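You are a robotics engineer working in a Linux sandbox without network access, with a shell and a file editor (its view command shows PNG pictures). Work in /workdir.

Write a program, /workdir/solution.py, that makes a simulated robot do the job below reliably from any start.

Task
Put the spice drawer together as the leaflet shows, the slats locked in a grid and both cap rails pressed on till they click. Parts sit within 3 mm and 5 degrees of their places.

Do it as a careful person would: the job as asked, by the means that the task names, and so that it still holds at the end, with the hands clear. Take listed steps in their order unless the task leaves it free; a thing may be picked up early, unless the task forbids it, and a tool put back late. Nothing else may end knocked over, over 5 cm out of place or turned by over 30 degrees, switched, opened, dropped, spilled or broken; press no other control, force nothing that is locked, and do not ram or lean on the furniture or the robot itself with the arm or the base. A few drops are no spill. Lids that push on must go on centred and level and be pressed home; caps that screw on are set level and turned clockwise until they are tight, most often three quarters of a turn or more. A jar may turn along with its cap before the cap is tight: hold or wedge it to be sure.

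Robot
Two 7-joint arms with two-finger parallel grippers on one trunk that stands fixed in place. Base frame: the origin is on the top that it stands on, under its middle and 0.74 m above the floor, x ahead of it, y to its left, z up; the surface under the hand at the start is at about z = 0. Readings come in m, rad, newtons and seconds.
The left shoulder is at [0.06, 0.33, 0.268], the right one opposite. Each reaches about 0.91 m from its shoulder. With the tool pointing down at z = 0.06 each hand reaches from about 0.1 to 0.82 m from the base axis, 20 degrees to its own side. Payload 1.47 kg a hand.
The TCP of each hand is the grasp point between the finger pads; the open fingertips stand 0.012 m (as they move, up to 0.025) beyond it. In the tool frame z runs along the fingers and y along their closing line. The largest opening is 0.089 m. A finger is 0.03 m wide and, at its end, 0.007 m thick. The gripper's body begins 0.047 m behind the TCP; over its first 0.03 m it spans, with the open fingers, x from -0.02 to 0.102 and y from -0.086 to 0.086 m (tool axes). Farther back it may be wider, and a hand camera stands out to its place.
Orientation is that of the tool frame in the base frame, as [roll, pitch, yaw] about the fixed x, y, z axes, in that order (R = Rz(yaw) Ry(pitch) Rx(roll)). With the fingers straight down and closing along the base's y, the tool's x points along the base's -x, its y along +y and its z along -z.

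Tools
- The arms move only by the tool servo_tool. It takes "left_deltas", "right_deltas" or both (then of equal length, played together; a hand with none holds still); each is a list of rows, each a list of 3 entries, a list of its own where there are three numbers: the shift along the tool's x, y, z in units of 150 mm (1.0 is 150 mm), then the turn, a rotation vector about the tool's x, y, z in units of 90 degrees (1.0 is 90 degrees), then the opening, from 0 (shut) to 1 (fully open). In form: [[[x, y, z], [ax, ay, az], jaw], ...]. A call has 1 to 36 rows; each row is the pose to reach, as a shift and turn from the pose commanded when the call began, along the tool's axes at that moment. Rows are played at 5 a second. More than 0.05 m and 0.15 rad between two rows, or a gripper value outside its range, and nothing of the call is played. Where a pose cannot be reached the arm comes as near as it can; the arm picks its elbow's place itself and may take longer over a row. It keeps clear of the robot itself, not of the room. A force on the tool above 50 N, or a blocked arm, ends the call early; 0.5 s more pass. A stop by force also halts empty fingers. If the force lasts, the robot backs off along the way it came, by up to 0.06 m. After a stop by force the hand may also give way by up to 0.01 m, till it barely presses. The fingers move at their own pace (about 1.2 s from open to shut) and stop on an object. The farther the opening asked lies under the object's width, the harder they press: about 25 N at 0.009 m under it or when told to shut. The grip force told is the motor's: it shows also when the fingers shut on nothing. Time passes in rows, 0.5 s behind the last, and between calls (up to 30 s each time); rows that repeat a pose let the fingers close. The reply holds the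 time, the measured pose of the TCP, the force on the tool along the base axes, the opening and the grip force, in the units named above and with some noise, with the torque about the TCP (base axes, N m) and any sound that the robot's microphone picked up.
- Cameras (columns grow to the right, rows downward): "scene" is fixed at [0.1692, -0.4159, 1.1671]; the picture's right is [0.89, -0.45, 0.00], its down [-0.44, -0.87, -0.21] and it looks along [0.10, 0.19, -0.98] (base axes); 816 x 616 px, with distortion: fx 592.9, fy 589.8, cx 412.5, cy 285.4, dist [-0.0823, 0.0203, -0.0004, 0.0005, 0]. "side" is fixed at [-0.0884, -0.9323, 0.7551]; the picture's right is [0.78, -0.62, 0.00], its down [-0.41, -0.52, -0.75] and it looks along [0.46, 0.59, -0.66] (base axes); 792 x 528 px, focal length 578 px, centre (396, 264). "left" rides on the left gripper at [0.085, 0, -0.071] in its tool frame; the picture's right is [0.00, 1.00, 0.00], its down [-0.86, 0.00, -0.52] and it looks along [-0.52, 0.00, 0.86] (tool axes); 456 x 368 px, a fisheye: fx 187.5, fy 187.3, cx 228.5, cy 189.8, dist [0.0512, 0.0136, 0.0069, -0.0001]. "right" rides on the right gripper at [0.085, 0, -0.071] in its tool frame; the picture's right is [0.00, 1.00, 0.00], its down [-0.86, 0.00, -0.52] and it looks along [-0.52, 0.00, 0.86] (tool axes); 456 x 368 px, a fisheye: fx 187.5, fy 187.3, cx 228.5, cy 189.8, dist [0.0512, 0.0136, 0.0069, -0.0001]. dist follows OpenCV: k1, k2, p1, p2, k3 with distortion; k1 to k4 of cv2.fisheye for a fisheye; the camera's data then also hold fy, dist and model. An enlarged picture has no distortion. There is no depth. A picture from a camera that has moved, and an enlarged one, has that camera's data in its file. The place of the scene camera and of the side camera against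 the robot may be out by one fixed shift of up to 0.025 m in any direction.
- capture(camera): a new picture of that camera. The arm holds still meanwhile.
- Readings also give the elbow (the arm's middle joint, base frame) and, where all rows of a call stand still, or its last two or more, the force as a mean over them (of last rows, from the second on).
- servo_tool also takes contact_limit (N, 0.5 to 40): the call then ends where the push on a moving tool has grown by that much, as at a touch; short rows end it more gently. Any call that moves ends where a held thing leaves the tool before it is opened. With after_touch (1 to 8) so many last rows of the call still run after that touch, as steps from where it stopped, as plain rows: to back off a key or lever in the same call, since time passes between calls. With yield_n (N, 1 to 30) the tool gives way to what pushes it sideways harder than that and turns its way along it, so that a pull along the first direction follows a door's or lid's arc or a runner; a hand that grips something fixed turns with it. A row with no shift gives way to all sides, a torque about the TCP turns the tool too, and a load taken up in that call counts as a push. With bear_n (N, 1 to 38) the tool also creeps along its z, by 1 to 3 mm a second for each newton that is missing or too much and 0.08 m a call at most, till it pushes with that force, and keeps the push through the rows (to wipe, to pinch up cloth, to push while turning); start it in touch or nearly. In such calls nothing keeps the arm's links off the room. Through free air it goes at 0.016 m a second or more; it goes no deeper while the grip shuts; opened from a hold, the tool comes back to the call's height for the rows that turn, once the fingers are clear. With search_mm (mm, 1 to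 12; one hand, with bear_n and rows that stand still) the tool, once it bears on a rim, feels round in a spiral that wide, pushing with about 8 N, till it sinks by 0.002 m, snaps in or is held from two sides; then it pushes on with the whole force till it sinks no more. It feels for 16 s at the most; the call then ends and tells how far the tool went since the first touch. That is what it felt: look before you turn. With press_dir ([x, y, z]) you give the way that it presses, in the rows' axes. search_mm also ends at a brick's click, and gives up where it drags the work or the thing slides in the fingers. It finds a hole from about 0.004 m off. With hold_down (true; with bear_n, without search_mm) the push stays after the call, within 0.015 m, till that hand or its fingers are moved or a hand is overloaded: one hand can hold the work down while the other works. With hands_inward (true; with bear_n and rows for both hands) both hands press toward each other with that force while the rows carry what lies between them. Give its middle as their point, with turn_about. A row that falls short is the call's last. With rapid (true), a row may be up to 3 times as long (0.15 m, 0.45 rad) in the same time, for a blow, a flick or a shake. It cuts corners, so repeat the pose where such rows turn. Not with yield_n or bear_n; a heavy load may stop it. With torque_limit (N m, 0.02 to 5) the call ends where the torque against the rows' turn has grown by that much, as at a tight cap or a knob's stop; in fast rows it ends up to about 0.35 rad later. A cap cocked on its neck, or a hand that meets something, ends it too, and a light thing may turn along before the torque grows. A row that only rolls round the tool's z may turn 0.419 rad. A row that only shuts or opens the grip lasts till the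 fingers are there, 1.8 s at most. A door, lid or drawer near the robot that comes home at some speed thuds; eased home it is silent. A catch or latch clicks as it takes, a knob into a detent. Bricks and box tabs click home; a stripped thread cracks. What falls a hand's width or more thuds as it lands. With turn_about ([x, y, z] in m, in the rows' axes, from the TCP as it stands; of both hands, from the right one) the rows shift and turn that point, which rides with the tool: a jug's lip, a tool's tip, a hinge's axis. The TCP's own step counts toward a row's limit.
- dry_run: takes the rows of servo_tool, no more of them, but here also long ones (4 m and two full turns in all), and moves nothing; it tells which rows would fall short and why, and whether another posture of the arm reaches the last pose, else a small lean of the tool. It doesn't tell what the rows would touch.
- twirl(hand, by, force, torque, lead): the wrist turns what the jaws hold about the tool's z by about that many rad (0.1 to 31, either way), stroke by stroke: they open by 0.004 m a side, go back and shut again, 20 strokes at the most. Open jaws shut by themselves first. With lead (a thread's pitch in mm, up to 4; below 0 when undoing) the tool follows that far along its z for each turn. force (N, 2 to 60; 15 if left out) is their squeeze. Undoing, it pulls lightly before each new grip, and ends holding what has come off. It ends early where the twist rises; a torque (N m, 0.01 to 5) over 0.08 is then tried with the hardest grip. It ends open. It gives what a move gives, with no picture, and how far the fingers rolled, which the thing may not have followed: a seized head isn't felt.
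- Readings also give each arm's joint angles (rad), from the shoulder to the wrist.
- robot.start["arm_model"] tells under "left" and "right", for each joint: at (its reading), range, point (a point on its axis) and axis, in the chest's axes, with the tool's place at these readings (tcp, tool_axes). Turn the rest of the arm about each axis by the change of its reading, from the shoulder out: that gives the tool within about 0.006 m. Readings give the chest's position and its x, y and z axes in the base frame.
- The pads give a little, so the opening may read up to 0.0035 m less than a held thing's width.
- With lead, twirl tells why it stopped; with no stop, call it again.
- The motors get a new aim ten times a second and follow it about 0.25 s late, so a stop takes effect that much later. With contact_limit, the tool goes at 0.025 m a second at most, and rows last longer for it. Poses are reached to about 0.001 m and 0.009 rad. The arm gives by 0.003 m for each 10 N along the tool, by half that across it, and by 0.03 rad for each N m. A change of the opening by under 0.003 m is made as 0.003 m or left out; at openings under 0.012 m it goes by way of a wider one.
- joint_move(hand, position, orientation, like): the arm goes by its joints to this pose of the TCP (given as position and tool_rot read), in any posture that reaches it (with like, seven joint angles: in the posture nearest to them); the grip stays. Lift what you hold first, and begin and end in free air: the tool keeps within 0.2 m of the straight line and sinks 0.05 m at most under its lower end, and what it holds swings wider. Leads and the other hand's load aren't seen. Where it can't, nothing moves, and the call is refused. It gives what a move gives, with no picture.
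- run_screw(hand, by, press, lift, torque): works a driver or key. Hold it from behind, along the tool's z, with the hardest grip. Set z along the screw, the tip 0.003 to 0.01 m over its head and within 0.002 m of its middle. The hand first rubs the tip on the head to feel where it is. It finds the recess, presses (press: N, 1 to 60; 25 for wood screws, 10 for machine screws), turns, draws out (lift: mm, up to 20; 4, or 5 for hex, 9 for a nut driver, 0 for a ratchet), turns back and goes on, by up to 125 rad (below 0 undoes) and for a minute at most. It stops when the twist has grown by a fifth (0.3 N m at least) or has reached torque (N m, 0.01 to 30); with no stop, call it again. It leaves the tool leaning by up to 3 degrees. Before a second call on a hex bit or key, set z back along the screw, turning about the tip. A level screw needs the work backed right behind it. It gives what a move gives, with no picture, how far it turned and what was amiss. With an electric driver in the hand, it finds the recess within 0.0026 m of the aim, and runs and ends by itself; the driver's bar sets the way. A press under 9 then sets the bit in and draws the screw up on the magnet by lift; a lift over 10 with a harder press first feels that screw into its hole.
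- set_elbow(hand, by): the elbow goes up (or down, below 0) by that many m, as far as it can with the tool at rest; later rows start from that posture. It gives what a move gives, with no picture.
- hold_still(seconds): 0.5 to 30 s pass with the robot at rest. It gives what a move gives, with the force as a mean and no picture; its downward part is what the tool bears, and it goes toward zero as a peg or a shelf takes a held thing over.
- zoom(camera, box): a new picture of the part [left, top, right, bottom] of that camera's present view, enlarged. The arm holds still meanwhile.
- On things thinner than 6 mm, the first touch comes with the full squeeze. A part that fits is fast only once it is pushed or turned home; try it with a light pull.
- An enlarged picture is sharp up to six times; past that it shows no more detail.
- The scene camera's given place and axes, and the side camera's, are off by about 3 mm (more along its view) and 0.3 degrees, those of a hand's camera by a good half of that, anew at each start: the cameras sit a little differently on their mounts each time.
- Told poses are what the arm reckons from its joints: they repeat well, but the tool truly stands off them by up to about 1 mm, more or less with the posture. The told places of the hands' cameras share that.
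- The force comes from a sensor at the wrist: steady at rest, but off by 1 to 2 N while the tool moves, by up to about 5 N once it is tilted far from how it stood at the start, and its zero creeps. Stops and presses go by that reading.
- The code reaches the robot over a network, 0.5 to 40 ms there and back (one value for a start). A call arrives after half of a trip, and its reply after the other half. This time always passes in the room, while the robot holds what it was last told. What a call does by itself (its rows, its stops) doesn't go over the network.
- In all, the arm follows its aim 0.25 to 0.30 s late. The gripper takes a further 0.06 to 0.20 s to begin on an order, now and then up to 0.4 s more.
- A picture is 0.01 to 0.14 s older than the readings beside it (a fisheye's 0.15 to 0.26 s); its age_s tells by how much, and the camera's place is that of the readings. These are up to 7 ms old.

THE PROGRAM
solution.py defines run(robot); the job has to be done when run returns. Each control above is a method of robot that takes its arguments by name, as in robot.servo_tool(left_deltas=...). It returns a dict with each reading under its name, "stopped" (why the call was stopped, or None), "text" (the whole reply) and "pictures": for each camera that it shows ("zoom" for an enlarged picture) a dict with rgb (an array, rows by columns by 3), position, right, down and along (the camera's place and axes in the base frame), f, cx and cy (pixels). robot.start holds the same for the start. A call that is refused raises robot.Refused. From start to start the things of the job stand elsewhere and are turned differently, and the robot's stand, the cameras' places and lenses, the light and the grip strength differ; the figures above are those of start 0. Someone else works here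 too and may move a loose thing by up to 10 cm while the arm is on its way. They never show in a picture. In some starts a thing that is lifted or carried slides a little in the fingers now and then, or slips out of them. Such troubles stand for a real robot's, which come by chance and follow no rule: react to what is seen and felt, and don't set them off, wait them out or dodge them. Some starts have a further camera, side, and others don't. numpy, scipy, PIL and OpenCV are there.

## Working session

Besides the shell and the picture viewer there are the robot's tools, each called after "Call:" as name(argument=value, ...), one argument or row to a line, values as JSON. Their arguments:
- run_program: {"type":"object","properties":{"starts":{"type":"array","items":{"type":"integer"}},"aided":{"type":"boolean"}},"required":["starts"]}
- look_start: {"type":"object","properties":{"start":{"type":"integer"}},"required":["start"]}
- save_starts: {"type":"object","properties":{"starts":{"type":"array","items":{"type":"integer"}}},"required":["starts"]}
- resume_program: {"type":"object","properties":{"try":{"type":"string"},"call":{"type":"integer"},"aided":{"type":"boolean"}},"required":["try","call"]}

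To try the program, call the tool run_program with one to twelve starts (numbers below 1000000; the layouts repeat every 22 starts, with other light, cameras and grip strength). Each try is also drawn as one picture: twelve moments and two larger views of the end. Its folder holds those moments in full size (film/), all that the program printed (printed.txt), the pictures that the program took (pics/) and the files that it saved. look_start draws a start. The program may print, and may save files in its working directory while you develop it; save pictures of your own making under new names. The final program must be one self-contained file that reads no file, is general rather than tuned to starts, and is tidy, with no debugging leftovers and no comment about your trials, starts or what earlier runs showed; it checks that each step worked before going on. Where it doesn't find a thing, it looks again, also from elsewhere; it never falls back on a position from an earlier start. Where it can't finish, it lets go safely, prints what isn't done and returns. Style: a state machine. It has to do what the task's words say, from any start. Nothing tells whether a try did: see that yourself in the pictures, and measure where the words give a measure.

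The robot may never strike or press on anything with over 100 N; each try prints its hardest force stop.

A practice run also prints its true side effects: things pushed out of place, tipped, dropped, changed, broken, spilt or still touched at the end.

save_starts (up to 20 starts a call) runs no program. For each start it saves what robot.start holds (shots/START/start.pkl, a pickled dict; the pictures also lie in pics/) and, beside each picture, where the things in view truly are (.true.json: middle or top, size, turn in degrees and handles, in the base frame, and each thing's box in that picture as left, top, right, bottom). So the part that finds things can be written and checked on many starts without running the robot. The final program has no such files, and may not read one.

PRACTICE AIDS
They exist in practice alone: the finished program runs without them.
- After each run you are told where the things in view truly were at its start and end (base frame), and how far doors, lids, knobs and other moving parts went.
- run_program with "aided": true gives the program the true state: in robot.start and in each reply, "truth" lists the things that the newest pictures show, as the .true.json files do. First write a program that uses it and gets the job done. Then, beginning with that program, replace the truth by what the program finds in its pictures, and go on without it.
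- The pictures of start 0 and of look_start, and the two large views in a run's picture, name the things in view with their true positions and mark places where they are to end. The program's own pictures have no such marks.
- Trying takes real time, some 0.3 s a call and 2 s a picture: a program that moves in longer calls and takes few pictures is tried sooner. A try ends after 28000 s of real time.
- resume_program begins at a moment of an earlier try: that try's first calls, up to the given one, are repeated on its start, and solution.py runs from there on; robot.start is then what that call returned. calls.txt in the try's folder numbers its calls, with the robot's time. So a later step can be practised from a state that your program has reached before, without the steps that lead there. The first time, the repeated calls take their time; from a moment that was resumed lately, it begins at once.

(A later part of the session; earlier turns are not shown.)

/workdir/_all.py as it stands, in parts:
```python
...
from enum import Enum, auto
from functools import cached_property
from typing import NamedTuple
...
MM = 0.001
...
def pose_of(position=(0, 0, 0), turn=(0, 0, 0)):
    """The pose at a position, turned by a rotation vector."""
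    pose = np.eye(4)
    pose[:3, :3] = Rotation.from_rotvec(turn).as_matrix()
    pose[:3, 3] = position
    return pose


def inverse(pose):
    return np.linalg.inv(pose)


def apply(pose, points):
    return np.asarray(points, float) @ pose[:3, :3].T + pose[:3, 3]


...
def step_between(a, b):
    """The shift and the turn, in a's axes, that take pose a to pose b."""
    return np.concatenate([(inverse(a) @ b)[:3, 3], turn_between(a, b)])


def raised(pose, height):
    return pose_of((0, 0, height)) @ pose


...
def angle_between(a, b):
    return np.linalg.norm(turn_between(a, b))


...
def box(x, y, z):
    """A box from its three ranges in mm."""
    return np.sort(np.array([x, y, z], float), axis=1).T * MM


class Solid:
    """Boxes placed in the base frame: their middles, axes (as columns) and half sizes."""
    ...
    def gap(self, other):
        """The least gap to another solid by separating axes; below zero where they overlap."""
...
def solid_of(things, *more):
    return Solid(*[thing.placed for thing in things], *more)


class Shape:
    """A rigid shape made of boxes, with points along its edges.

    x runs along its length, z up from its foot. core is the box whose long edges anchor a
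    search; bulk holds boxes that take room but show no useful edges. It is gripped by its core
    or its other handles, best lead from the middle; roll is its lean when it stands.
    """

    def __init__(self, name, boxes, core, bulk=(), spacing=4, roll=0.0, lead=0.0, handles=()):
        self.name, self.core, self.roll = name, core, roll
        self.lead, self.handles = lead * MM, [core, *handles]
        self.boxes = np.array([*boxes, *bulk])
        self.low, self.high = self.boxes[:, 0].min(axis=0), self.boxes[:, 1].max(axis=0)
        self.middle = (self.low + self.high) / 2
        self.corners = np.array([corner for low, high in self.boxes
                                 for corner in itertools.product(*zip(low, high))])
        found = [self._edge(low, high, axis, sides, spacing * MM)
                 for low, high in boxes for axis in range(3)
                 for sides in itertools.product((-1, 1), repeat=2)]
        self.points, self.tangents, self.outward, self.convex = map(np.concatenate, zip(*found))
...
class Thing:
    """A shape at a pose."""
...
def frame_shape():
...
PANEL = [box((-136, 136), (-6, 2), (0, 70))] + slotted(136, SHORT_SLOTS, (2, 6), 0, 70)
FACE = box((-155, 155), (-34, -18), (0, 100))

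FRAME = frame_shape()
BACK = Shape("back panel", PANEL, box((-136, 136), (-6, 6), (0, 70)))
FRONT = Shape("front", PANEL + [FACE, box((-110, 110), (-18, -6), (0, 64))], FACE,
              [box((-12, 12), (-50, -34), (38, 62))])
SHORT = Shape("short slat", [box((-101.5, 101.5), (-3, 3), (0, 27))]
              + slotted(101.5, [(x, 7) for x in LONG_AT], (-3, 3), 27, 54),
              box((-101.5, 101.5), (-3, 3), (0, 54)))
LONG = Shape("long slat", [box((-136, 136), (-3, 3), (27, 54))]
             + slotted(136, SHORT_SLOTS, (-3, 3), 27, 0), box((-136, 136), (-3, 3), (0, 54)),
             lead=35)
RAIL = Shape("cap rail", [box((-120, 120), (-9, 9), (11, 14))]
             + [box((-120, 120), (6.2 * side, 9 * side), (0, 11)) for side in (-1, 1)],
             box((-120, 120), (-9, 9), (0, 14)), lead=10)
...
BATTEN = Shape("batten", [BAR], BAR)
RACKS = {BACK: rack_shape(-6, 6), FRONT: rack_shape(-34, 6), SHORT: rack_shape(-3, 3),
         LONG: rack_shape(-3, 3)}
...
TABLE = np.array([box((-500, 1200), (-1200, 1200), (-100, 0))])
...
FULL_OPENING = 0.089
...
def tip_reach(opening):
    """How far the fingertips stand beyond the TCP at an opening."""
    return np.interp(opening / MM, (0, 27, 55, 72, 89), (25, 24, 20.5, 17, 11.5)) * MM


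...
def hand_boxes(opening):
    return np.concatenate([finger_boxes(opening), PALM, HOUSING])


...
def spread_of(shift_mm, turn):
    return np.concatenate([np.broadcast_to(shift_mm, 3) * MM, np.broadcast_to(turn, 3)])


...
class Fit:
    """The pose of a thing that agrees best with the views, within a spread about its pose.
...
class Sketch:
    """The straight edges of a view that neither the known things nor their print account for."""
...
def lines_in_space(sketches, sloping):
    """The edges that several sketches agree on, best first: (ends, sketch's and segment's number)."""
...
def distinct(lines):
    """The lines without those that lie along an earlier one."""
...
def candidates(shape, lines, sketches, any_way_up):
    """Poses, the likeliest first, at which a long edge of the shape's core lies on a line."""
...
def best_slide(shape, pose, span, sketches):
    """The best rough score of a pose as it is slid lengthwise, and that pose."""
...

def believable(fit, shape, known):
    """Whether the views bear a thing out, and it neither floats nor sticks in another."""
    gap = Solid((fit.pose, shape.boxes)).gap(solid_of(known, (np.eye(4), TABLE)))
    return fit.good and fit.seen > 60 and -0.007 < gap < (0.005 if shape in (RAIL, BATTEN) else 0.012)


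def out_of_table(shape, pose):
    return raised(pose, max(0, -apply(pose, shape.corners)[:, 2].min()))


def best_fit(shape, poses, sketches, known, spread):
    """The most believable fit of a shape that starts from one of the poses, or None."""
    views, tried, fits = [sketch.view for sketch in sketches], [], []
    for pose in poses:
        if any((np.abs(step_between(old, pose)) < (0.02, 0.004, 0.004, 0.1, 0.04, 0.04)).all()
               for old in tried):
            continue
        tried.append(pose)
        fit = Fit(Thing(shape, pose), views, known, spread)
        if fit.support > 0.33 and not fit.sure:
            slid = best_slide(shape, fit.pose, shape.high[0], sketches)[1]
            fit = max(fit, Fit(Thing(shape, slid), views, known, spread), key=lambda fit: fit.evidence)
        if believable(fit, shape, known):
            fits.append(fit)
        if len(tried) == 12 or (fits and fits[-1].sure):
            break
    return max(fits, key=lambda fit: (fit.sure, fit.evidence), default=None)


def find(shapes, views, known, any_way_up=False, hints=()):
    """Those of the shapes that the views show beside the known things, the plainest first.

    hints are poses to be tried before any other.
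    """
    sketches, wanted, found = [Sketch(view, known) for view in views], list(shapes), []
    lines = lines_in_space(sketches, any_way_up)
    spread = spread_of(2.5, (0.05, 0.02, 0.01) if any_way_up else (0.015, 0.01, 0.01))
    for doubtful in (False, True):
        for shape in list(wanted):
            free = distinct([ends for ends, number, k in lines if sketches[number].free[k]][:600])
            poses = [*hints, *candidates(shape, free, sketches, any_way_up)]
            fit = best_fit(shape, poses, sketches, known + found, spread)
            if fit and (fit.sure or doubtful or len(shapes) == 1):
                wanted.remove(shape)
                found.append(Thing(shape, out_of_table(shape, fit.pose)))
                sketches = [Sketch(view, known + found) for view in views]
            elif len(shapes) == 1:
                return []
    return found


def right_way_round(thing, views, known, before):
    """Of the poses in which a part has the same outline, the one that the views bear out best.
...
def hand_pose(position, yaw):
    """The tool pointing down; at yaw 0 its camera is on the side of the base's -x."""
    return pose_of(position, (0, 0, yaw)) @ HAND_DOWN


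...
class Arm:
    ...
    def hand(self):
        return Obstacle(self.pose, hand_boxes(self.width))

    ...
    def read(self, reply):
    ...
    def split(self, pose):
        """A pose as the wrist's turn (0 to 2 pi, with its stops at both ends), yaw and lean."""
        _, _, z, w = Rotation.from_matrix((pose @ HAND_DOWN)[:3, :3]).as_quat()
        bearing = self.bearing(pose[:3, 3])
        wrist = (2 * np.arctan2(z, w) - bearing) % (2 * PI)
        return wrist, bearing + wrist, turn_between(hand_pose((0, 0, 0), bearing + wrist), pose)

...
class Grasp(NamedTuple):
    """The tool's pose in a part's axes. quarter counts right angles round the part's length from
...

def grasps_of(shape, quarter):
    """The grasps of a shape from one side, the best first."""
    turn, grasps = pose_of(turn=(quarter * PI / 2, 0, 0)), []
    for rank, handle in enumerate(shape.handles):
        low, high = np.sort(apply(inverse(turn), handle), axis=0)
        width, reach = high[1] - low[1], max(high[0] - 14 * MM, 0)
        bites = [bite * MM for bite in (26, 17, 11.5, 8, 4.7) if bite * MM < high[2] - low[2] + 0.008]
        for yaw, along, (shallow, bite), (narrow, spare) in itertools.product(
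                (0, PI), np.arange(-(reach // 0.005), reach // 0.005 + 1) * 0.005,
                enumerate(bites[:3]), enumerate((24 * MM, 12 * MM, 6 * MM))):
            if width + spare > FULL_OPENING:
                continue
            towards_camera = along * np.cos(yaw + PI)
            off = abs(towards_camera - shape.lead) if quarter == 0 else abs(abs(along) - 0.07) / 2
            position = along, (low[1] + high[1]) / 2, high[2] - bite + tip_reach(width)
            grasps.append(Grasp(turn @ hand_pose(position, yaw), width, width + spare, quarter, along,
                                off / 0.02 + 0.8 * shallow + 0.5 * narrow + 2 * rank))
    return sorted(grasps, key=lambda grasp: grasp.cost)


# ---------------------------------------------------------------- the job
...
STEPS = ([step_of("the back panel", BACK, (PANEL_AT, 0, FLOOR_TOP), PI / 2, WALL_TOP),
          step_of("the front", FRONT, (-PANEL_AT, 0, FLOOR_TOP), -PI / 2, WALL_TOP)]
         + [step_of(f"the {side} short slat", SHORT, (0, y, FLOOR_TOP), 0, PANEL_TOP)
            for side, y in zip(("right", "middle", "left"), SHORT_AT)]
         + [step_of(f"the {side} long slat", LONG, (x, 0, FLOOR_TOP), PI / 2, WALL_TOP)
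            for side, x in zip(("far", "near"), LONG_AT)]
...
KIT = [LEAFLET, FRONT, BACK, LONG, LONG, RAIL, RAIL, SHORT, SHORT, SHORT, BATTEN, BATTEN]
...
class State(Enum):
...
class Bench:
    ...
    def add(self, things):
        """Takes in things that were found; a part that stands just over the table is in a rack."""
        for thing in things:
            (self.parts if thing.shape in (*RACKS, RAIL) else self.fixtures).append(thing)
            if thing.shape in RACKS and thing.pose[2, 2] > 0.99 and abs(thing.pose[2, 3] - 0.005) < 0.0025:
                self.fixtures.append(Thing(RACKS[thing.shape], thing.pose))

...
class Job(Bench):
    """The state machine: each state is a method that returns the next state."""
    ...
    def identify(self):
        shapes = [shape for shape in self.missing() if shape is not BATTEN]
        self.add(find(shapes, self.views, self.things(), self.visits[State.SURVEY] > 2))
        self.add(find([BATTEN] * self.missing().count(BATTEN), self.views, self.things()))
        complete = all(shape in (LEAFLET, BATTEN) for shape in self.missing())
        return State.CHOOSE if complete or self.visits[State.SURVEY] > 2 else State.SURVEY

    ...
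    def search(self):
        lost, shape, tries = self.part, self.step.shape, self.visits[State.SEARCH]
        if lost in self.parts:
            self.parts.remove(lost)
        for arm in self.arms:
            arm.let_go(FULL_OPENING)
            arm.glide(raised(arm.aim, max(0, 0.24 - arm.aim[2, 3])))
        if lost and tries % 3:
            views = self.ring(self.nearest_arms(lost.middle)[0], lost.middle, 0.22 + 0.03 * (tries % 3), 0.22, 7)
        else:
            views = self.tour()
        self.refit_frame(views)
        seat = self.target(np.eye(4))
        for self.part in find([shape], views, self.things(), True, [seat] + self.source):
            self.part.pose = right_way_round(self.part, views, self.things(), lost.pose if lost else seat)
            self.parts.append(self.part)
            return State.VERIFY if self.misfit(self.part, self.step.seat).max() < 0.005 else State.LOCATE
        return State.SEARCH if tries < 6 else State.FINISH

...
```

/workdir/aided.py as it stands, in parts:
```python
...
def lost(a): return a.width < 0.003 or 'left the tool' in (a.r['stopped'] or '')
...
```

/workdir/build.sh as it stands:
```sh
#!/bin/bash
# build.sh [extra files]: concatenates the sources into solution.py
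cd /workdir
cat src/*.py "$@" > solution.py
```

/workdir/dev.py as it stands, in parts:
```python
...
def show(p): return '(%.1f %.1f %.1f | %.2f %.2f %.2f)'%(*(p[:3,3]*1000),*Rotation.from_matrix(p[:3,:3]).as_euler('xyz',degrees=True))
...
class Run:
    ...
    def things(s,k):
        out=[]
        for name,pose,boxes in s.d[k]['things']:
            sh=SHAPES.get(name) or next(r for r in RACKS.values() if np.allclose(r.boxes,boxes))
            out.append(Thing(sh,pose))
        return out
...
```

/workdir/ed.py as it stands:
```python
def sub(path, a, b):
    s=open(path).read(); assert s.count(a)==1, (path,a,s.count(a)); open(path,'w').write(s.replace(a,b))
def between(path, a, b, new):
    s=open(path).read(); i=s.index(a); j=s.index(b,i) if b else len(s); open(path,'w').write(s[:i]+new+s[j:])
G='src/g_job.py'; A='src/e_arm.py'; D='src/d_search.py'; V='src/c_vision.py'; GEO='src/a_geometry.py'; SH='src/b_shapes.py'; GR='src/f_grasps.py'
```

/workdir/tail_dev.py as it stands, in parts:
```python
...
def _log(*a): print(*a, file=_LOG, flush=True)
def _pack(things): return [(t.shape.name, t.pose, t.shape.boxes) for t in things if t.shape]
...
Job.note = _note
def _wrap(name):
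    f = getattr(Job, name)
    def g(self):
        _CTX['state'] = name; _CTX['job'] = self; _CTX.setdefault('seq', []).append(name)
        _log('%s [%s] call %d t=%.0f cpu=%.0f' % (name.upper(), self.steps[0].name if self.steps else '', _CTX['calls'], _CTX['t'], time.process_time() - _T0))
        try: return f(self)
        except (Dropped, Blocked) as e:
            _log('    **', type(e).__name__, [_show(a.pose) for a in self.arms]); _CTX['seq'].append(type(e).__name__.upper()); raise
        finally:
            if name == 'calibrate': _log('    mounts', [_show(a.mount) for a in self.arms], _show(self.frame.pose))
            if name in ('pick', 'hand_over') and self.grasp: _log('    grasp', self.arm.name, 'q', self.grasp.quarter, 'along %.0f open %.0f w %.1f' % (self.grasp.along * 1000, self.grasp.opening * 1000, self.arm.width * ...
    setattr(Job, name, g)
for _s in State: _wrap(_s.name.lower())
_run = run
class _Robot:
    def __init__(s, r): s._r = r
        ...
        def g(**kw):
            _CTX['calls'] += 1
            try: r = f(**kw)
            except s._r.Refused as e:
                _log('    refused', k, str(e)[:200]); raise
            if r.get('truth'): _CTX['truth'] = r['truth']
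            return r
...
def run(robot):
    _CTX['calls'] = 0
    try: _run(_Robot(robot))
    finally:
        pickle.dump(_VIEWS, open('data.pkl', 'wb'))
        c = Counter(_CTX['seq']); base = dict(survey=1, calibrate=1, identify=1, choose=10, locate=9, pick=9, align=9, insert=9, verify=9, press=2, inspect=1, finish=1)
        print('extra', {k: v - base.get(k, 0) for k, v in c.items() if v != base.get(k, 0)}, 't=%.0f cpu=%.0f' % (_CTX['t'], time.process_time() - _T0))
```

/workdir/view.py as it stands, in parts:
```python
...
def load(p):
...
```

View /workdir/v/a.png

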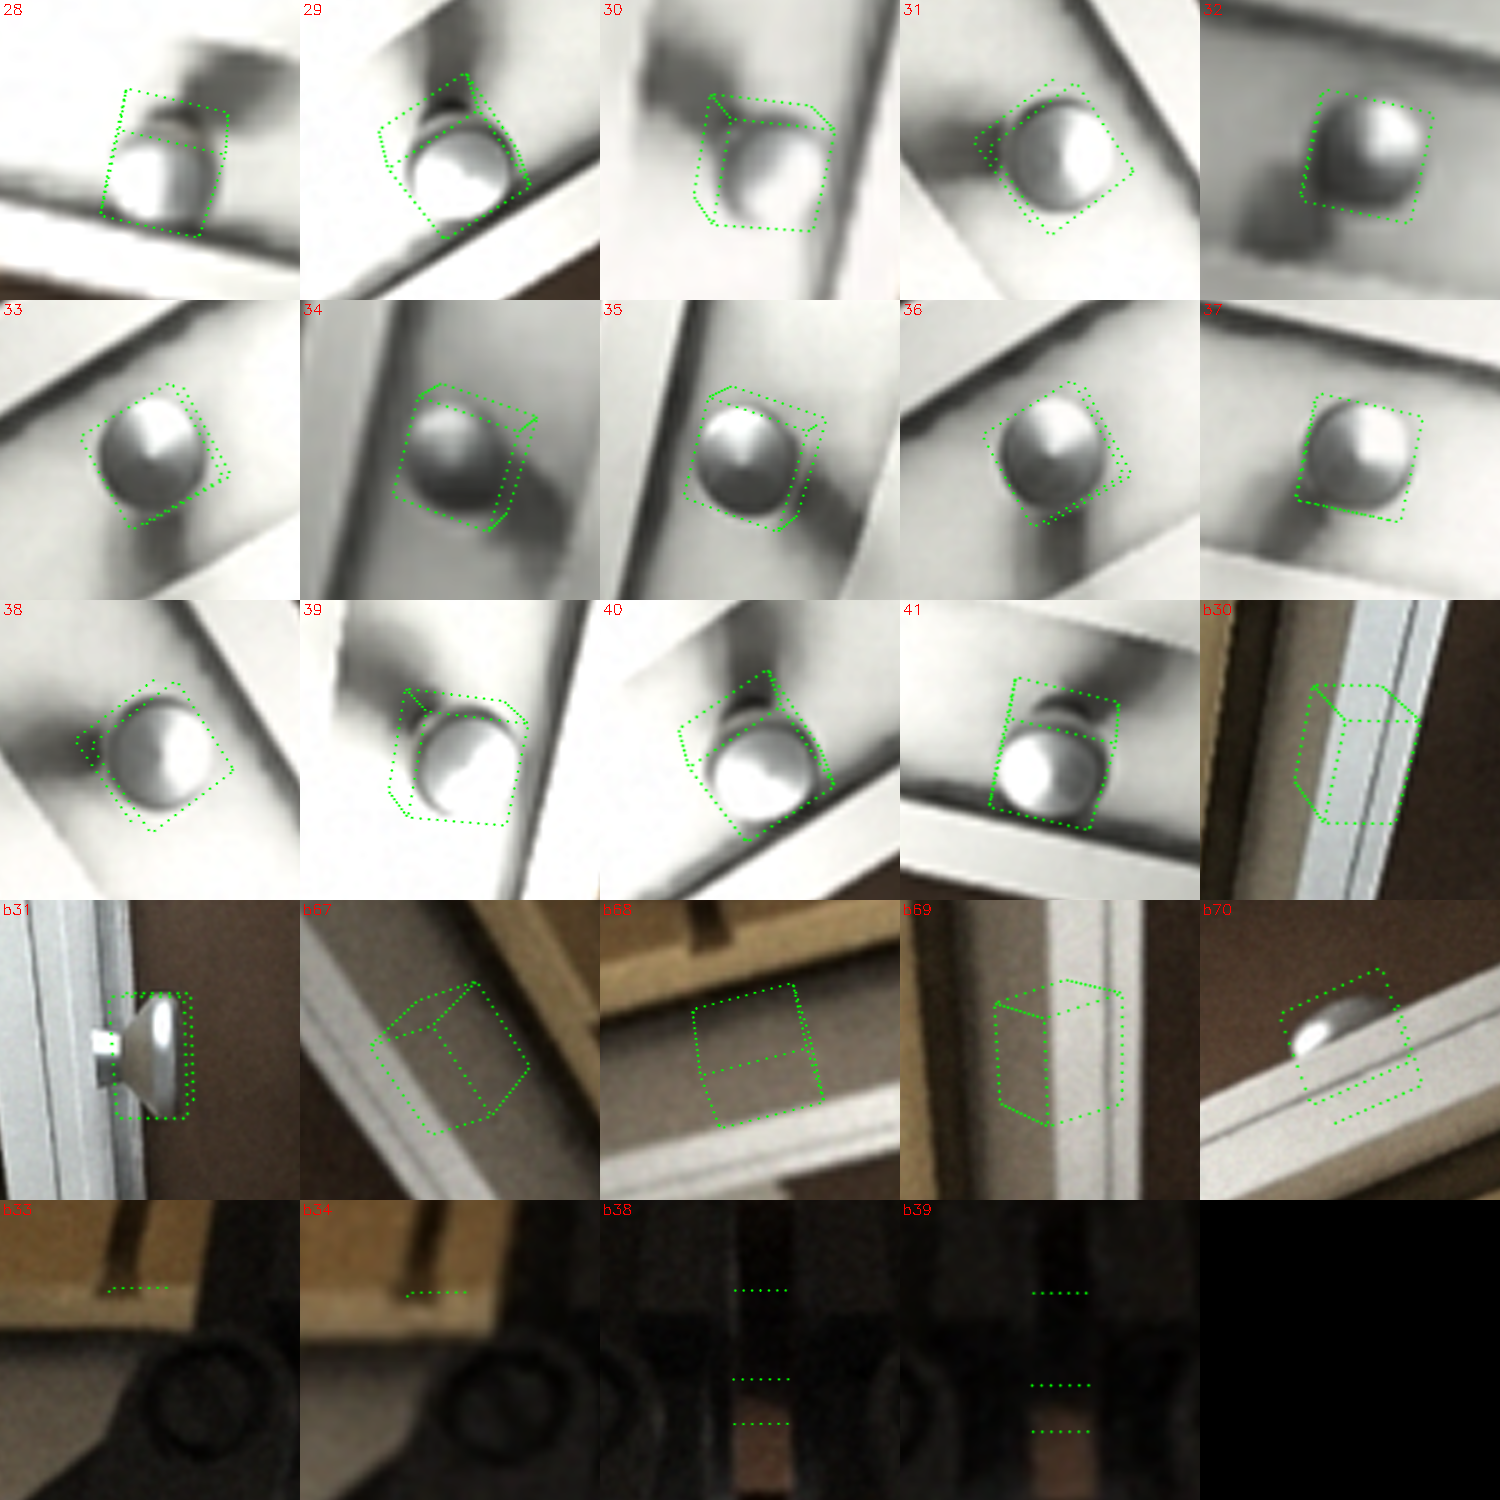

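```bash
cd /workdir && python - <<'E'
from ed import *
between(D,'def believable','def find(','''def believable(fit, shape, known):
    """Whether the views bear a thing out, and it neither floats nor sticks in something firm."""
    solid, table = Solid((fit.pose, shape.boxes)), (np.eye(4), TABLE)
    firm = [thing for thing in known if thing.shape is shape or thing.shape not in (*RACKS.values(), RAIL)]
    return (fit.good and fit.seen > 60 and solid.gap(solid_of(firm, (raised(table[0], -0.003), TABLE))) > -0.004
            and solid.gap(solid_of(known, table)) < (0.005 if shape in (RAIL, BATTEN) else 0.012))


def look_alikes(shape, pose):
    """The other poses in which a part has the same outline."""
    middle = pose_of(shape.core.mean(axis=0))
    return [pose @ middle @ pose_of(turn=(roll, 0, 0)) @ pose_of(turn=(0, 0, flip)) @ inverse(middle)
            for roll in np.arange(0, 2 * PI, PI / 2 if shape is RAIL else PI)
            for flip in ((0, PI) if shape in (BACK, FRONT) else (0,))][1:]


def best_fit(shape, poses, sketches, known, before):
    """The most believable fit of a shape that starts from one of the poses, or None."""
    views, tried, fits = [sketch.view for sketch in sketches], [], []
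    spread = spread_of(2.5, (0.015, 0.01, 0.01) if before is None else (0.05, 0.02, 0.01))
    for pose in poses:
        if any((np.abs(step_between(old, pose)) < (0.02, 0.004, 0.004, 0.1, 0.04, 0.04)).all()
               for old in tried):
            continue
        tried.append(pose)
        fit = Fit(Thing(shape, pose), views, known, spread)
        if fit.support > 0.33 and not fit.sure:
            slid = best_slide(shape, fit.pose, shape.high[0], sketches)[1]
            fit = max(fit, Fit(Thing(shape, slid), views, known, spread), key=lambda fit: fit.evidence)
        rivals = [Fit(Thing(shape, pose), views, known, spread_of(1.5, (0.04, 0.006, 0.006)))
                  for pose in (look_alikes(shape, fit.pose) if fit.good and before is not None else ())]
        fits += [fit for fit in [fit] + rivals if believable(fit, shape, known)]
        if len(tried) == 12 or any(fit.sure for fit in fits):
            break
    return max(fits, default=None, key=lambda fit: (1 + 0.2 * fit.sure) * fit.evidence
               * (1 if before is None else 1 - 0.02 * angle_between(before, fit.pose)))


''')
between(D,'def find(',None,'''def find(shapes, views, known, before=None, hints=()):
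    """Those of the shapes that the views show beside the known things, the plainest first.

    They are taken to stand upright, unless they may have fallen from a pose before; that pose
    then decides between look-alikes where the views cannot. hints are poses to be tried first.
    """
    sketches, wanted, found = [Sketch(view, known) for view in views], list(shapes), []
    lines = lines_in_space(sketches, before is not None)
    for doubtful in (False, True)[len(shapes) == 1:]:
        for shape in list(wanted):
            free = distinct([ends for ends, number, k in lines if sketches[number].free[k]][:600])
            poses = [*hints, *candidates(shape, free, sketches, before is not None)]
            fit = best_fit(shape, poses, sketches, known + found, before)
            if fit and (fit.sure or doubtful):
                wanted.remove(shape)
                found.append(Thing(shape, raised(fit.pose, max(0, -apply(fit.pose, shape.corners)[:, 2].min()))))
                sketches = [Sketch(view, known + found) for view in views if wanted]
    return found
''')
sub(G,'''        self.add(find(shapes, self.views, self.things(), self.visits[State.SURVEY] > 2))
''','''        self.add(find(shapes, self.views, self.things(), np.eye(4) if self.visits[State.SURVEY] > 2 else None))
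''')
sub(G,'''        for self.part in find([shape], views, self.things(), True, [seat] + self.source):
            self.part.pose = right_way_round(self.part, views, self.things(), lost.pose if lost else seat)
''','''        for self.part in find([shape], views, self.things(), lost.pose if lost else seat, [seat] + self.source):
''')
sub(GEO,'''    or its other handles, best lead from the middle; roll is its lean when it stands.
    """

    def __init__(self, name, boxes, core, bulk=(), spacing=4, roll=0.0, lead=0.0, handles=()):
        self.name, self.core, self.roll = name, core, roll
        self.lead, self.handles = lead * MM, [core, *handles]
''','''    or its other handles: from its top best lead mm from the middle, from other sides best aside
    mm from it, which leaves room for a second hand. roll is its lean when it stands.
    """

    def __init__(self, name, boxes, core, bulk=(), spacing=4, roll=0.0, lead=0, aside=70, handles=()):
        self.name, self.core, self.roll = name, core, roll
        self.lead, self.aside, self.handles = lead * MM, aside * MM, [core, *handles]
''')
sub(GEO,"from functools import cached_property","from functools import cache, cached_property")
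sub(SH,'''FRAME = frame_shape()
BACK = Shape("back panel", PANEL, box((-136, 136), (-6, 6), (0, 70)))
FRONT = Shape("front", PANEL + [FACE, box((-110, 110), (-18, -6), (0, 64))], FACE,
              [box((-12, 12), (-50, -34), (38, 62))])
''','''KNOB = box((-12, 12), (-50, -34), (38, 62))

FRAME = frame_shape()
BACK = Shape("back panel", PANEL, box((-136, 136), (-6, 6), (0, 70)))
FRONT = Shape("front", PANEL + [FACE, box((-110, 110), (-18, -6), (0, 64))], FACE, [KNOB], aside=30,
              handles=[box((-136, 136), (-18, 6), (0, 70)), KNOB])
''')
sub(SH,'''(0, 100))

KNOB''','''(0, 100))
KNOB''')
between(GR,'def grasps_of',None,'''@cache
def grasps_of(shape, quarter):
    """The grasps of a shape from one side, the best first."""
    turn, solid, grasps = pose_of(turn=(quarter * PI / 2, 0, 0)), Solid((np.eye(4), shape.boxes)), []
    for handle in shape.handles:
        low, high = np.sort(apply(inverse(turn), handle), axis=0)
        width, reach = high[1] - low[1], max(high[0] - 14 * MM, 0)
        bites = [bite * MM for bite in (26, 19, 14, 11.5, 8, 4.7) if bite * MM < high[2] - low[2] + 0.008]
        for yaw, along, (shallow, bite) in itertools.product(
                (0, PI), np.arange(-(reach // 0.005), reach // 0.005 + 1) * 0.005, enumerate(bites[:4])):
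            position = along, (low[1] + high[1]) / 2, high[2] - bite + tip_reach(width)
            pose = turn @ hand_pose(position, yaw)
            if Solid((pose, hand_boxes(width + 4 * MM))).gap(solid) < 1.5 * MM:
                continue
            off = abs(along * np.cos(yaw + PI) - shape.lead) if quarter == 0 else abs(abs(along) - shape.aside) / 2
            grasps += [Grasp(pose, width, min(width + spare * MM, FULL_OPENING), quarter, along,
                             off / 0.02 + 0.6 * shallow + 0.5 * narrow)
                       for narrow, spare in enumerate((24, 12, 6)) if width + 6 * MM < FULL_OPENING]
    return sorted(grasps, key=lambda grasp: grasp.cost)
''')
E
python - <<'E'
from dev import *
for sh in (FRONT,BACK,SHORT,LONG,RAIL):
  for q in range(4):
    t=time.time(); g=grasps_of(sh,q); print(sh.name,q,len(g),'%.1fs'%(time.time()-t),[(show(x.pose),round(x.width*1000),round(x.opening*1000),round(x.cost,1)) for x in g[:1]])
E
grep -n -A16 'INSERT \[the front' runs/017_start15/log.txt | cut -c1-150
```

```text
front 0 1368 0.8s [('(0.0 -26.0 98.4 | 180.00 0.00 180.00)', 16, 40, np.float64(0.0))]
front 1 18 0.7s [('(0.0 -60.1 50.0 | 90.00 0.00 -180.00)', 24, 48, np.float64(1.4))]
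front 2 0 0.8s []
front 3 882 0.7s [('(-30.0 4.4 35.0 | -90.00 0.00 180.00)', 70, 89, np.float64(0.6))]
back panel 0 1176 0.2s [('(0.0 0.0 68.6 | 180.00 0.00 180.00)', 12, 36, np.float64(0.0))]
back panel 1 1176 0.2s [('(-70.0 -4.4 35.0 | 90.00 0.00 -180.00)', 70, 89, np.float64(0.0))]
back panel 2 1176 0.2s [('(-70.0 -0.0 1.4 | 0.00 0.00 180.00)', 12, 36, np.float64(0.0))]
back panel 3 1176 0.2s [('(-70.0 4.4 35.0 | -90.00 0.00 180.00)', 70, 89, np.float64(0.0))]
short slat 0 840 0.1s [('(0.0 0.0 52.8 | 180.00 0.00 180.00)', 6, 30, np.float64(0.0))]
short slat 1 630 0.1s [('(-70.0 -12.1 27.0 | 90.00 0.00 -180.00)', 54, 78, np.float64(0.0))]
short slat 2 840 0.2s [('(-70.0 -0.0 1.2 | 0.00 0.00 180.00)', 6, 30, np.float64(0.0))]
short slat 3 630 0.1s [('(-70.0 12.1 27.0 | -90.00 0.00 180.00)', 54, 78, np.float64(0.0))]
long slat 0 1176 0.2s [('(-35.0 0.0 52.8 | 180.00 0.00 180.00)', 6, 30, np.float64(0.0))]
long slat 1 882 0.2s [('(-70.0 -12.1 27.0 | 90.00 0.00 -180.00)', 54, 78, np.float64(0.0))]
long slat 2 1176 0.2s [('(-70.0 -0.0 1.2 | 0.00 0.00 180.00)', 6, 30, np.float64(0.0))]
long slat 3 882 0.2s [('(-70.0 12.1 27.0 | -90.00 0.00 180.00)', 54, 78, np.float64(0.0))]
cap rail 0 1032 0.2s [('(-10.0 0.0 19.3 | 180.00 0.00 180.00)', 18, 42, np.float64(0.0))]
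cap rail 1 1032 0.2s [('(-70.0 -14.5 7.0 | 90.00 0.00 -180.00)', 14, 38, np.float64(0.0))]
cap rail 2 1032 0.3s [('(-70.0 -0.0 -5.3 | 0.00 0.00 180.00)', 18, 42, np.float64(0.0))]
cap rail 3 1032 0.2s [('(-70.0 14.5 7.0 | -90.00 0.00 180.00)', 14, 38, np.float64(0.0))]
123:INSERT [the front] call 104 t=250 cpu=52
124-      105.0 [-0.1   0.3   0.3  -0.04 -0.01  0.01] False [0.1 0.3 1.5 0.3]
125-      98.2 [-0.4   0.1   0.2   0.   -0.06  0.  ] False [ 0.7  0.4 -0.7  0.4]
126-      91.4 [-0.3   0.2  -0.1  -0.03 -0.03  0.01] False [ 0.3  0.  -0.5  0. ]
127-      83.8 [-0.4   0.6   0.1  -0.08 -0.06  0.01] False [-1.3  0.   0.1  0. ]
128-      76.9 [ 0.    0.4   0.1  -0.07 -0.08  0.05] False [-0.9  0.   0.5  0. ]
129-      70.5 [ 1.6   0.2   0.9   0.03 -0.24 -0.05] False [0.8 0.3 1.8 0.3]
130-      63.1 [ 1.2   0.3   0.4  -0.02 -0.14 -0.05] False [0.5 0.3 1.3 0.3]
131-      53.3 [ 0.1   0.3   0.1  -0.02 -0.07 -0.05] False [0.7 0.2 2.1 0.2]
132-      43.5 [ 0.5   0.3   0.1  -0.06 -0.09 -0.02] False [0.8 0.2 1.6 0.2]
133-      33.4 [ 0.1   0.3   0.2  -0.09 -0.08 -0.05] False [ 0.9 -0.2  1.7 -0.2]
134-      23.0 [ 2.2   0.5   0.7  -0.02 -0.2  -0.06] False [ 0.8 -0.4  1.8 -0.4]
135-      13.1 [ 0.5   0.6   0.4  -0.02 -0.07 -0.09] False [0.9 0.1 1.7 0.1]
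136-      2.8 [ 0.6   0.6   0.3  -0.02 -0.02 -0.06] False [0.9 0.5 1.7 0.5]
137-      -2.1 [-0.1   0.2   0.5  -0.02 -0.11 -0.01] True [0.8 0.4 2.2 0.4]
138-VERIFY [the front] call 123 t=279 cpu=52
139-    fit frame v30-31 (315.9 -180.3 0.0 | -0.00 -0.00 -0.10) step [ 0.4  0.1  0.  -0.  -0.   0.9] sup 0.66 end 0.58 n 575 ev 178
```

```bash
cd /workdir && cat > mkresume.py <<'E'
"""mkresume.py RUN LINE : writes /tmp/resume.py, which starts the job in the state that begins at (or before) that line of the log"""
import sys, re, base64, pickle, os
run, lineno = 'runs/'+sys.argv[1], int(sys.argv[2])
L=open(run+'/log.txt').read().splitlines()
heads=[(n,l) for n,l in enumerate(L,1) if re.match('[A-Z]',l)]
k=max(i for i,(n,l) in enumerate(heads) if n<=lineno); print(heads[k][1])
if os.path.exists(run+'/states.pkl'): S=pickle.load(open(run+'/states.pkl','rb'))[k]
else:
    import numpy as np
    D=pickle.load(open(run+'/data.pkl','rb')); v=int(sys.argv[3]); done=int(sys.argv[4])
    T=D[v]['things']; P=[t for t in D[v-1]['things'] if not any(np.allclose(t[1],u[1],atol=0.003) and t[0]==u[0] for u in T)]
    T=T+P; F=T[0][1]
    S=dict(state=heads[k][1].split()[0],things=T,fitted=[(i,np.linalg.inv(F)@t[1]) for i,t in enumerate(T) if i and t[0] not in('rack','batten','leaflet') and np.linalg.norm(t[1][:2,3]-F[:2,3])<0.15],done=done,part=len(T)-1,source=[P[0][1]],arm=None,grasp=None,flip=None,
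       arms=[dict(mount=[d for d in D if d['arm']==n][-1]['mount'],held=False,hold=None,clicks=0,opening=0.089) for n in('left','right')])
    print(len(P),S['fitted'])
open('/tmp/resume.py','w').write('\n_RESUME = pickle.loads(__import__("base64").b64decode(%r))\n'%base64.b64encode(pickle.dumps(S)))
E
python - <<'E'
from ed import *
sub('tail_dev.py',"""        _log('%s [%s] call""","""        _STATES.append(_state_of(self, name.upper()))
        _log('%s [%s] call""")
sub('tail_dev.py',"""def _wrap(name):""","""_STATES, _RESUME = [], None
def _state_of(j, state):
    T = j.things()
    if j.part is not None and j.part not in T: T = T + [j.part]
    return dict(state=state, things=_pack(T), fitted=[(T.index(p), x) for p, x in j.fitted.items()], done=9 - len(j.steps), part=j.part and T.index(j.part), source=j.source,
                arm=j.arm and j.arms.index(j.arm), grasp=j.grasp and tuple(j.grasp), flip=j.flip,
                arms=[dict(mount=a.mount, held=bool(a.held), hold=a.hold, clicks=a.clicks, opening=a.opening) for a in j.arms])
def _resumed(j):
    S, j.survey = _RESUME, _survey.__get__(j)
    shapes = [FRAME, *KIT, *RACKS.values()]
    T = [Thing(next(s for s in shapes if s.name == n and (n != 'rack' or np.allclose(s.boxes, b))), p) for n, p, b in S['things']]
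    j.frame, j.parts = T[0], [t for t in T[1:] if t.shape in (*RACKS, RAIL)]
    j.fixtures = [t for t in T[1:] if t not in j.parts]
    j.fitted, j.steps, j.part = {T[i]: x for i, x in S['fitted']}, STEPS[S['done']:], S['part'] and T[S['part']]
    j.source, j.flip, j.grasp = S['source'], S['flip'], S['grasp'] and Grasp(*S['grasp'])
    j.arm = None if S['arm'] is None else j.arms[S['arm']]
    for a, s in zip(j.arms, S['arms']):
        a.mount, a.hold, a.clicks, a.opening, a.held = s['mount'], s['hold'], s['clicks'], s['opening'], j.part if s['held'] else None
    return State[S['state']]
def _wrap(name):""")
sub('tail_dev.py',"""_run = run
""","""_run, _survey = run, Job.survey
Job.survey = lambda j: _resumed(j) if _RESUME else _survey(j)
_choose = Job.choose
Job.choose = lambda j: State.FINISH if _RESUME and 9 - len(j.steps) >= _RESUME['done'] + _CTX.get('more', 1) else _choose(j)
""")
sub('tail_dev.py',"""        pickle.dump(_VIEWS, open('data.pkl', 'wb'))
""","""        pickle.dump(_VIEWS, open('data.pkl', 'wb')); pickle.dump(_STATES, open('states.pkl', 'wb'))
""")
E
python mkresume.py 017_start5 53 28 1 && ./build.sh tail_dev.py /tmp/resume.py && python -c "import solution"
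```

```text
SEARCH [the front] call 102 t=229 cpu=28
1 [(11, array([[-8.24933853e-04, -9.99994330e-01, -3.26474965e-03,
         1.04611180e-01],
       [ 9.99999658e-01, -8.24725944e-04, -6.50287733e-05,
        -7.82319197e-04],
       [ 6.23358809e-05, -3.26480217e-03,  9.99994669e-01,
         8.19244762e-03],
       [ 0.00000000e+00,  0.00000000e+00,  0.00000000e+00,
         1.00000000e+00]]))]
```

Call:
resume_program(
  try="017_start5",
  call=102,
)

```text
start 5: the program crashed; ended at 241 s after 7 calls; force stops 0; side effects: none; picture: runs/018_start5/film.png
truly, at the start (base frame, m): drawer back panel middle [0.33, 0.025, 0.04], turned -180.0 degrees; spice drawer front middle [0.33, -0.499, 0.055], turned 0.0 degrees; short divider slat middle [0.33, 0.078, 0.032], turned 0.0 degrees; short divider slat middle [0.33, 0.126, 0.032], turned 0.0 degrees; short divider slat middle [0.33, 0.174, 0.032], turned 0.0 degrees; long divider slat middle [0.33, -0.385, 0.032], turned 0.0 degrees; long divider slat middle [0.33, -0.433, 0.032], turned 0.0 degrees; cap rail middle [0.329, 0.277, 0.007], turned 110.0 degrees; cap rail middle [0.31, -0.653, 0.007], turned 60.0 degrees; drawer frame middle [0.315, -0.18, 0.046], turned -90.0 degrees; drawer leaflet middle [0.592, -0.202, 0.133], turned -87.0 degrees
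truly, at the end (base frame, m): drawer back panel middle [0.419, -0.181, 0.043], turned 90.0 degrees; spice drawer front middle [0.331, -0.468, 0.049], turned 0.0 degrees; short divider slat middle [0.33, 0.078, 0.032], turned 0.0 degrees; short divider slat middle [0.33, 0.126, 0.032], turned 0.0 degrees; short divider slat middle [0.33, 0.174, 0.032], turned 0.0 degrees; long divider slat middle [0.33, -0.385, 0.032], turned 0.0 degrees; long divider slat middle [0.33, -0.431, 0.032], turned 0.0 degrees; cap rail middle [0.329, 0.277, 0.007], turned 110.0 degrees; cap rail middle [0.31, -0.653, 0.007], turned 60.0 degrees; drawer frame middle [0.315, -0.18, 0.046], turned -90.0 degrees; drawer leaflet middle [0.592, -0.202, 0.133], turned -87.0 degrees
extra {'search': 1} t=241 cpu=0
Traceback (most recent call last):
  File "solution.py", line 1626, in run
    try: _run(_Robot(robot))
         ~~~~^^^^^^^^^^^^^^^
  File "solution.py", line 1532, in run
    Job(robot).run()
    ~~~~~~~~~~~~~~^^
  File "solution.py", line 1142, in run
    state = getattr(self, state.name.lower())()
  File "solution.py", line 1599, in g
    try: return f(self)
                ~^^^^^^
  File "solution.py", line 1270, in search
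    views = self.ring(self.nearest_arms(lost.middle)[0], lost.middle, 0.22 + 0.03 * (tries % 3), 0.22, 7)
  File "solution.py", line 1080, in ring
    return self.views_from(arm, poses, points)
           ~~~~~~~~~~~~~~~^^^^^^^^^^^^^^^^^^^^
  File "solution.py", line 1070, in views_from
    views.append(arm.look(points))
                 ~~~~~~~~^^^^^^^^
  File "solution.py", line 1544, in _look2
    v = _look(self, *a, **k); v.n = len(_VIEWS); j = _CTX['job']
  File "solution.py", line 901, in look
    lens = self.robot.start["pictures"][self.name]
           ~~~~~~~~~~~~~~~~~~~~~~~~~~~~^^^^^^^^^^^
KeyError: 'right'
```

```bash
cd /workdir && python - <<'E'
from ed import *
sub('tail_dev.py',"""    _CTX['calls'] = 0
""","""    _CTX['calls'] = 0
    if _RESUME:
        robot.start['pictures'] = {n: robot.capture(camera=n)['pictures'][n] for n in ('left', 'right')}
        _CTX['calls'] = _RESUME['call'] + 2
""")
sub('mkresume.py',"open('/tmp/resume.py'","S['call']=int(heads[k][1].split('call ')[1].split()[0])\nopen('/tmp/resume.py'")
sub('mkresume.py',"    print(len(P),S['fitted'])\n","")
E
python mkresume.py 017_start5 53 28 1 && ./build.sh tail_dev.py /tmp/resume.py && python -c "import solution"
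```

```text
SEARCH [the front] call 102 t=229 cpu=28
```

Call:
resume_program(
  try="017_start5",
  call=102,
)

```text
start 5: the program ran to its end; ended at 546 s after 180 calls; force stops 0; side effects: none; picture: runs/019_start5/film.png
truly, at the start (base frame, m): drawer back panel middle [0.33, 0.025, 0.04], turned -180.0 degrees; spice drawer front middle [0.33, -0.499, 0.055], turned 0.0 degrees; short divider slat middle [0.33, 0.078, 0.032], turned 0.0 degrees; short divider slat middle [0.33, 0.126, 0.032], turned 0.0 degrees; short divider slat middle [0.33, 0.174, 0.032], turned 0.0 degrees; long divider slat middle [0.33, -0.385, 0.032], turned 0.0 degrees; long divider slat middle [0.33, -0.433, 0.032], turned 0.0 degrees; cap rail middle [0.329, 0.277, 0.007], turned 110.0 degrees; cap rail middle [0.31, -0.653, 0.007], turned 60.0 degrees; drawer frame middle [0.315, -0.18, 0.046], turned -90.0 degrees; drawer leaflet middle [0.592, -0.202, 0.133], turned -87.0 degrees
truly, at the end (base frame, m): drawer back panel middle [0.419, -0.181, 0.043], turned 90.0 degrees; spice drawer front middle [0.334, -0.47, 0.049], turned 0.0 degrees; short divider slat middle [0.33, 0.078, 0.032], turned 0.0 degrees; short divider slat middle [0.33, 0.126, 0.032], turned 0.0 degrees; short divider slat middle [0.33, 0.174, 0.032], turned 0.0 degrees; long divider slat middle [0.33, -0.385, 0.032], turned 0.0 degrees; long divider slat middle [0.33, -0.431, 0.032], turned 0.0 degrees; cap rail middle [0.329, 0.277, 0.007], turned 110.0 degrees; cap rail middle [0.31, -0.653, 0.007], turned 60.0 degrees
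Not done: the front, the right short slat, the middle short slat, the left short slat, the far long slat, the near long slat, the right cap rail, the left cap rail
extra {'search': 1, 'locate': 3, 'pick': 3, 'hand_over': 12, 'restage': 12} t=546 cpu=53
```

```bash
cd /workdir && cut -c1-200 runs/019_start5/log.txt | head -120
```

```text
SEARCH [the front] call 104 t=229 cpu=0
    fit frame v0-6 (314.7 -180.3 0.0 | -0.00 -0.00 0.20) step [-1.   0.7  0.  -0.  -0.   2. ] sup 0.61 end 0.56 n 2291 ev 599
    fit front v0-6 (212.2 -171.0 7.4 | -0.83 0.28 -89.80) step [ -9.4   3.3  -0.3 -14.4   4.9   0.2] sup 0.19 end 0.22 n 2681 ev -433
    fit front v0-6 (329.5 -481.7 10.7 | 1.57 -0.38 0.03) step [-1.8 -7.   5.2 32.3 -5.5 -2.9] sup 0.17 end 0.09 n 3642 ev -656
    fit front v0-6 (332.6 -419.1 33.0 | -91.60 -0.46 -179.78) step [ 2.1  1.7 -1.9  6.9  5.1 20. ] sup 0.49 end 0.22 n 1944 ev 272
    fit front v0-6 (332.5 -419.0 33.0 | -91.62 -0.13 -179.81) step [ 2.4  0.1 -0.  -0.3  0.4  5.8] sup 0.49 end 0.22 n 1946 ev 277
    fit front v0-6 (330.4 -413.2 31.3 | -102.10 1.25 -179.91) step [   3.3    5.8   -3.3 -176.7   -5.7  -29.2] sup 0.51 end 0.28 n 1783 ev 282
    fit front v0-6 (331.1 -412.8 47.3 | -112.59 0.25 -179.87) step [   5.    -6.1   -0.5 -183.1    4.6  -16.9] sup 0.78 end 0.78 n 1996 ev 862
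    fit front v0-6 (331.1 -432.5 94.5 | 112.16 -0.12 0.12) step [ 0.1 -0.5  0.2 -7.5 -1.  -2. ] sup 0.42 end 0.26 n 3866 ev 252
    fit front v0-6 (331.1 -524.9 56.1 | 66.77 0.35 -179.89) step [  0.1  -0.2   0.1 -11.1   0.3  -1.6] sup 0.33 end 0.25 n 4366 ev -94
    fit front v0-6 (331.4 -505.1 8.9 | -67.37 -0.18 0.13) step [ 0.  -0.   0.   0.7  0.4  1.1] sup 0.90 end 0.91 n 1787 ev 986
LOCATE [the front] call 124 t=262 cpu=7
    fit front v7-7 (330.9 -504.9 8.0 | -67.36 -0.10 0.16) step [-0.5  0.8 -0.1  0.1  0.2  1.4] sup 0.91 end 0.90 n 161 ev 91
PICK [the front] call 127 t=277 cpu=7
    grasp right q 1 along -0 open 48 w 25.5 (0.0 -60.1 50.0 | -90.00 0.00 0.00)
HAND_OVER [the front] call 133 t=287 cpu=7
    grasp right q 1 along -0 open 48 w 25.5 (0.0 -60.1 50.0 | -90.00 0.00 0.00)
RESTAGE [the front] call 133 t=287 cpu=9
LOCATE [the front] call 137 t=297 cpu=11
    fit front v8-8 (331.2 -505.5 8.0 | -67.39 -0.08 0.10) step [ 0.8  0.2 -0.7 -0.  -1.4 -2.7] sup 0.92 end 0.91 n 160 ev 91
PICK [the front] call 140 t=300 cpu=11
    grasp right q 1 along -0 open 48 w 25.5 (0.0 -60.1 50.0 | -90.00 0.00 0.00)
HAND_OVER [the front] call 146 t=309 cpu=11
    grasp right q 1 along -0 open 48 w 25.5 (0.0 -60.1 50.0 | -90.00 0.00 0.00)
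RESTAGE [the front] call 146 t=309 cpu=13
LOCATE [the front] call 150 t=320 cpu=15
    fit front v9-9 (331.7 -505.5 8.0 | -67.50 -0.15 0.12) step [ 0.3 -0.3 -0.8  0.1 -2.2 -0.3] sup 0.91 end 0.91 n 160 ev 90
PICK [the front] call 153 t=322 cpu=15
    grasp right q 1 along -0 open 48 w 25.5 (0.0 -60.1 50.0 | -90.00 0.00 0.00)
HAND_OVER [the front] call 159 t=332 cpu=15
    grasp right q 1 along -0 open 48 w 25.5 (0.0 -60.1 50.0 | -90.00 0.00 0.00)
RESTAGE [the front] call 159 t=332 cpu=16
LOCATE [the front] call 163 t=342 cpu=19
    fit front v10-10 (331.1 -505.5 8.1 | -67.45 -0.06 0.10) step [ 0.  -0.  -0.7  0.1 -0.5  3.1] sup 0.92 end 0.90 n 161 ev 92
PICK [the front] call 166 t=344 cpu=19
    grasp right q 1 along -0 open 48 w 25.5 (0.0 -60.1 50.0 | -90.00 0.00 0.00)
HAND_OVER [the front] call 172 t=354 cpu=19
    grasp right q 1 along -0 open 48 w 25.5 (0.0 -60.1 50.0 | -90.00 0.00 0.00)
RESTAGE [the front] call 172 t=354 cpu=20
LOCATE [the front] call 176 t=364 cpu=22
    fit front v11-11 (331.7 -505.4 8.1 | -67.50 -0.11 0.09) step [-0.   0.4 -0.5  0.1 -0.3 -1.1] sup 0.91 end 0.90 n 160 ev 90
PICK [the front] call 179 t=366 cpu=22
    grasp right q 1 along -0 open 48 w 25.5 (0.0 -60.1 50.0 | -90.00 0.00 0.00)
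HAND_OVER [the front] call 185 t=375 cpu=22
    grasp right q 1 along -0 open 48 w 25.5 (0.0 -60.1 50.0 | -90.00 0.00 0.00)
RESTAGE [the front] call 185 t=375 cpu=23
LOCATE [the front] call 189 t=385 cpu=26
    fit front v12-12 (332.7 -504.9 8.2 | -67.48 -0.07 0.07) step [ 0.4  0.  -0.4  0.5  0.3 -1.2] sup 0.91 end 0.88 n 161 ev 90
PICK [the front] call 192 t=388 cpu=26
    grasp right q 1 along -0 open 48 w 25.5 (0.0 -60.1 50.0 | -90.00 0.00 0.00)
HAND_OVER [the front] call 198 t=397 cpu=26
    grasp right q 1 along -0 open 48 w 25.5 (0.0 -60.1 50.0 | -90.00 0.00 0.00)
RESTAGE [the front] call 198 t=397 cpu=27
LOCATE [the front] call 202 t=408 cpu=29
    fit front v13-13 (332.6 -504.5 8.2 | -67.57 -0.09 0.11) step [-0.3  0.2 -0.7  0.9 -0.4 -0.4] sup 0.90 end 0.85 n 161 ev 88
PICK [the front] call 205 t=410 cpu=29
    grasp right q 1 along -0 open 48 w 25.5 (0.0 -60.1 50.0 | -90.00 0.00 0.00)
HAND_OVER [the front] call 211 t=420 cpu=29
    grasp right q 1 along -0 open 48 w 25.5 (0.0 -60.1 50.0 | -90.00 0.00 0.00)
RESTAGE [the front] call 211 t=420 cpu=31
LOCATE [the front] call 215 t=430 cpu=33
    fit front v14-14 (332.8 -504.3 8.2 | -67.62 -0.09 0.09) step [ 0.4  0.1 -0.1  1.  -0.2 -2. ] sup 0.90 end 0.86 n 161 ev 89
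PICK [the front] call 218 t=432 cpu=33
    grasp right q 1 along -0 open 48 w 25.5 (0.0 -60.1 50.0 | -90.00 0.00 0.00)
HAND_OVER [the front] call 224 t=442 cpu=33
    grasp right q 1 along -0 open 48 w 25.5 (0.0 -60.1 50.0 | -90.00 0.00 0.00)
RESTAGE [the front] call 224 t=442 cpu=35
LOCATE [the front] call 228 t=452 cpu=37
    fit front v15-15 (332.3 -504.9 8.3 | -67.74 -0.05 0.06) step [-0.5  0.1 -0.1  0.9  1.4  0.4] sup 0.90 end 0.86 n 160 ev 89
PICK [the front] call 231 t=454 cpu=37
    grasp right q 1 along -0 open 48 w 25.5 (0.0 -60.1 50.0 | -90.00 0.00 0.00)
HAND_OVER [the front] call 237 t=464 cpu=37
    grasp right q 1 along -0 open 48 w 25.5 (0.0 -60.1 50.0 | -90.00 0.00 0.00)
RESTAGE [the front] call 237 t=464 cpu=39
LOCATE [the front] call 241 t=474 cpu=41
    fit front v16-16 (332.6 -505.7 8.3 | -67.86 -0.04 0.08) step [ 0.4 -0.3 -0.4  0.8  1.1  0.3] sup 0.90 end 0.87 n 161 ev 89
PICK [the front] call 244 t=476 cpu=41
    grasp right q 1 along -0 open 48 w 25.5 (0.0 -60.1 50.0 | -90.00 0.00 0.00)
HAND_OVER [the front] call 250 t=486 cpu=41
    grasp right q 1 along -0 open 48 w 25.5 (0.0 -60.1 50.0 | -90.00 0.00 0.00)
RESTAGE [the front] call 250 t=486 cpu=43
LOCATE [the front] call 254 t=497 cpu=45
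    fit front v17-17 (332.6 -506.4 8.2 | -67.94 -0.05 0.08) step [ 0.5  0.2 -0.6  0.5 -0.8  0.7] sup 0.91 end 0.90 n 161 ev 91
PICK [the front] call 257 t=499 cpu=45
    grasp right q 1 along -0 open 48 w 25.5 (0.0 -60.1 50.0 | -90.00 0.00 0.00)
HAND_OVER [the front] call 263 t=508 cpu=45
    grasp right q 1 along -0 open 48 w 25.5 (0.0 -60.1 50.0 | -90.00 0.00 0.00)
RESTAGE [the front] call 263 t=508 cpu=47
LOCATE [the front] call 267 t=519 cpu=49
    fit front v18-18 (332.7 -506.0 8.1 | -67.98 -0.07 0.09) step [ 0.4  0.2 -0.3  0.7 -1.5 -1.2] sup 0.91 end 0.88 n 161 ev 90
PICK [the front] call 270 t=521 cpu=49
    grasp right q 1 along -0 open 48 w 25.5 (0.0 -60.1 50.0 | -90.00 0.00 0.00)
HAND_OVER [the front] call 276 t=530 cpu=49
    grasp right q 1 along -0 open 48 w 25.5 (0.0 -60.1 50.0 | -90.00 0.00 0.00)
RESTAGE [the front] call 276 t=530 cpu=51
FINISH [the front] call 280 t=541 cpu=53
```

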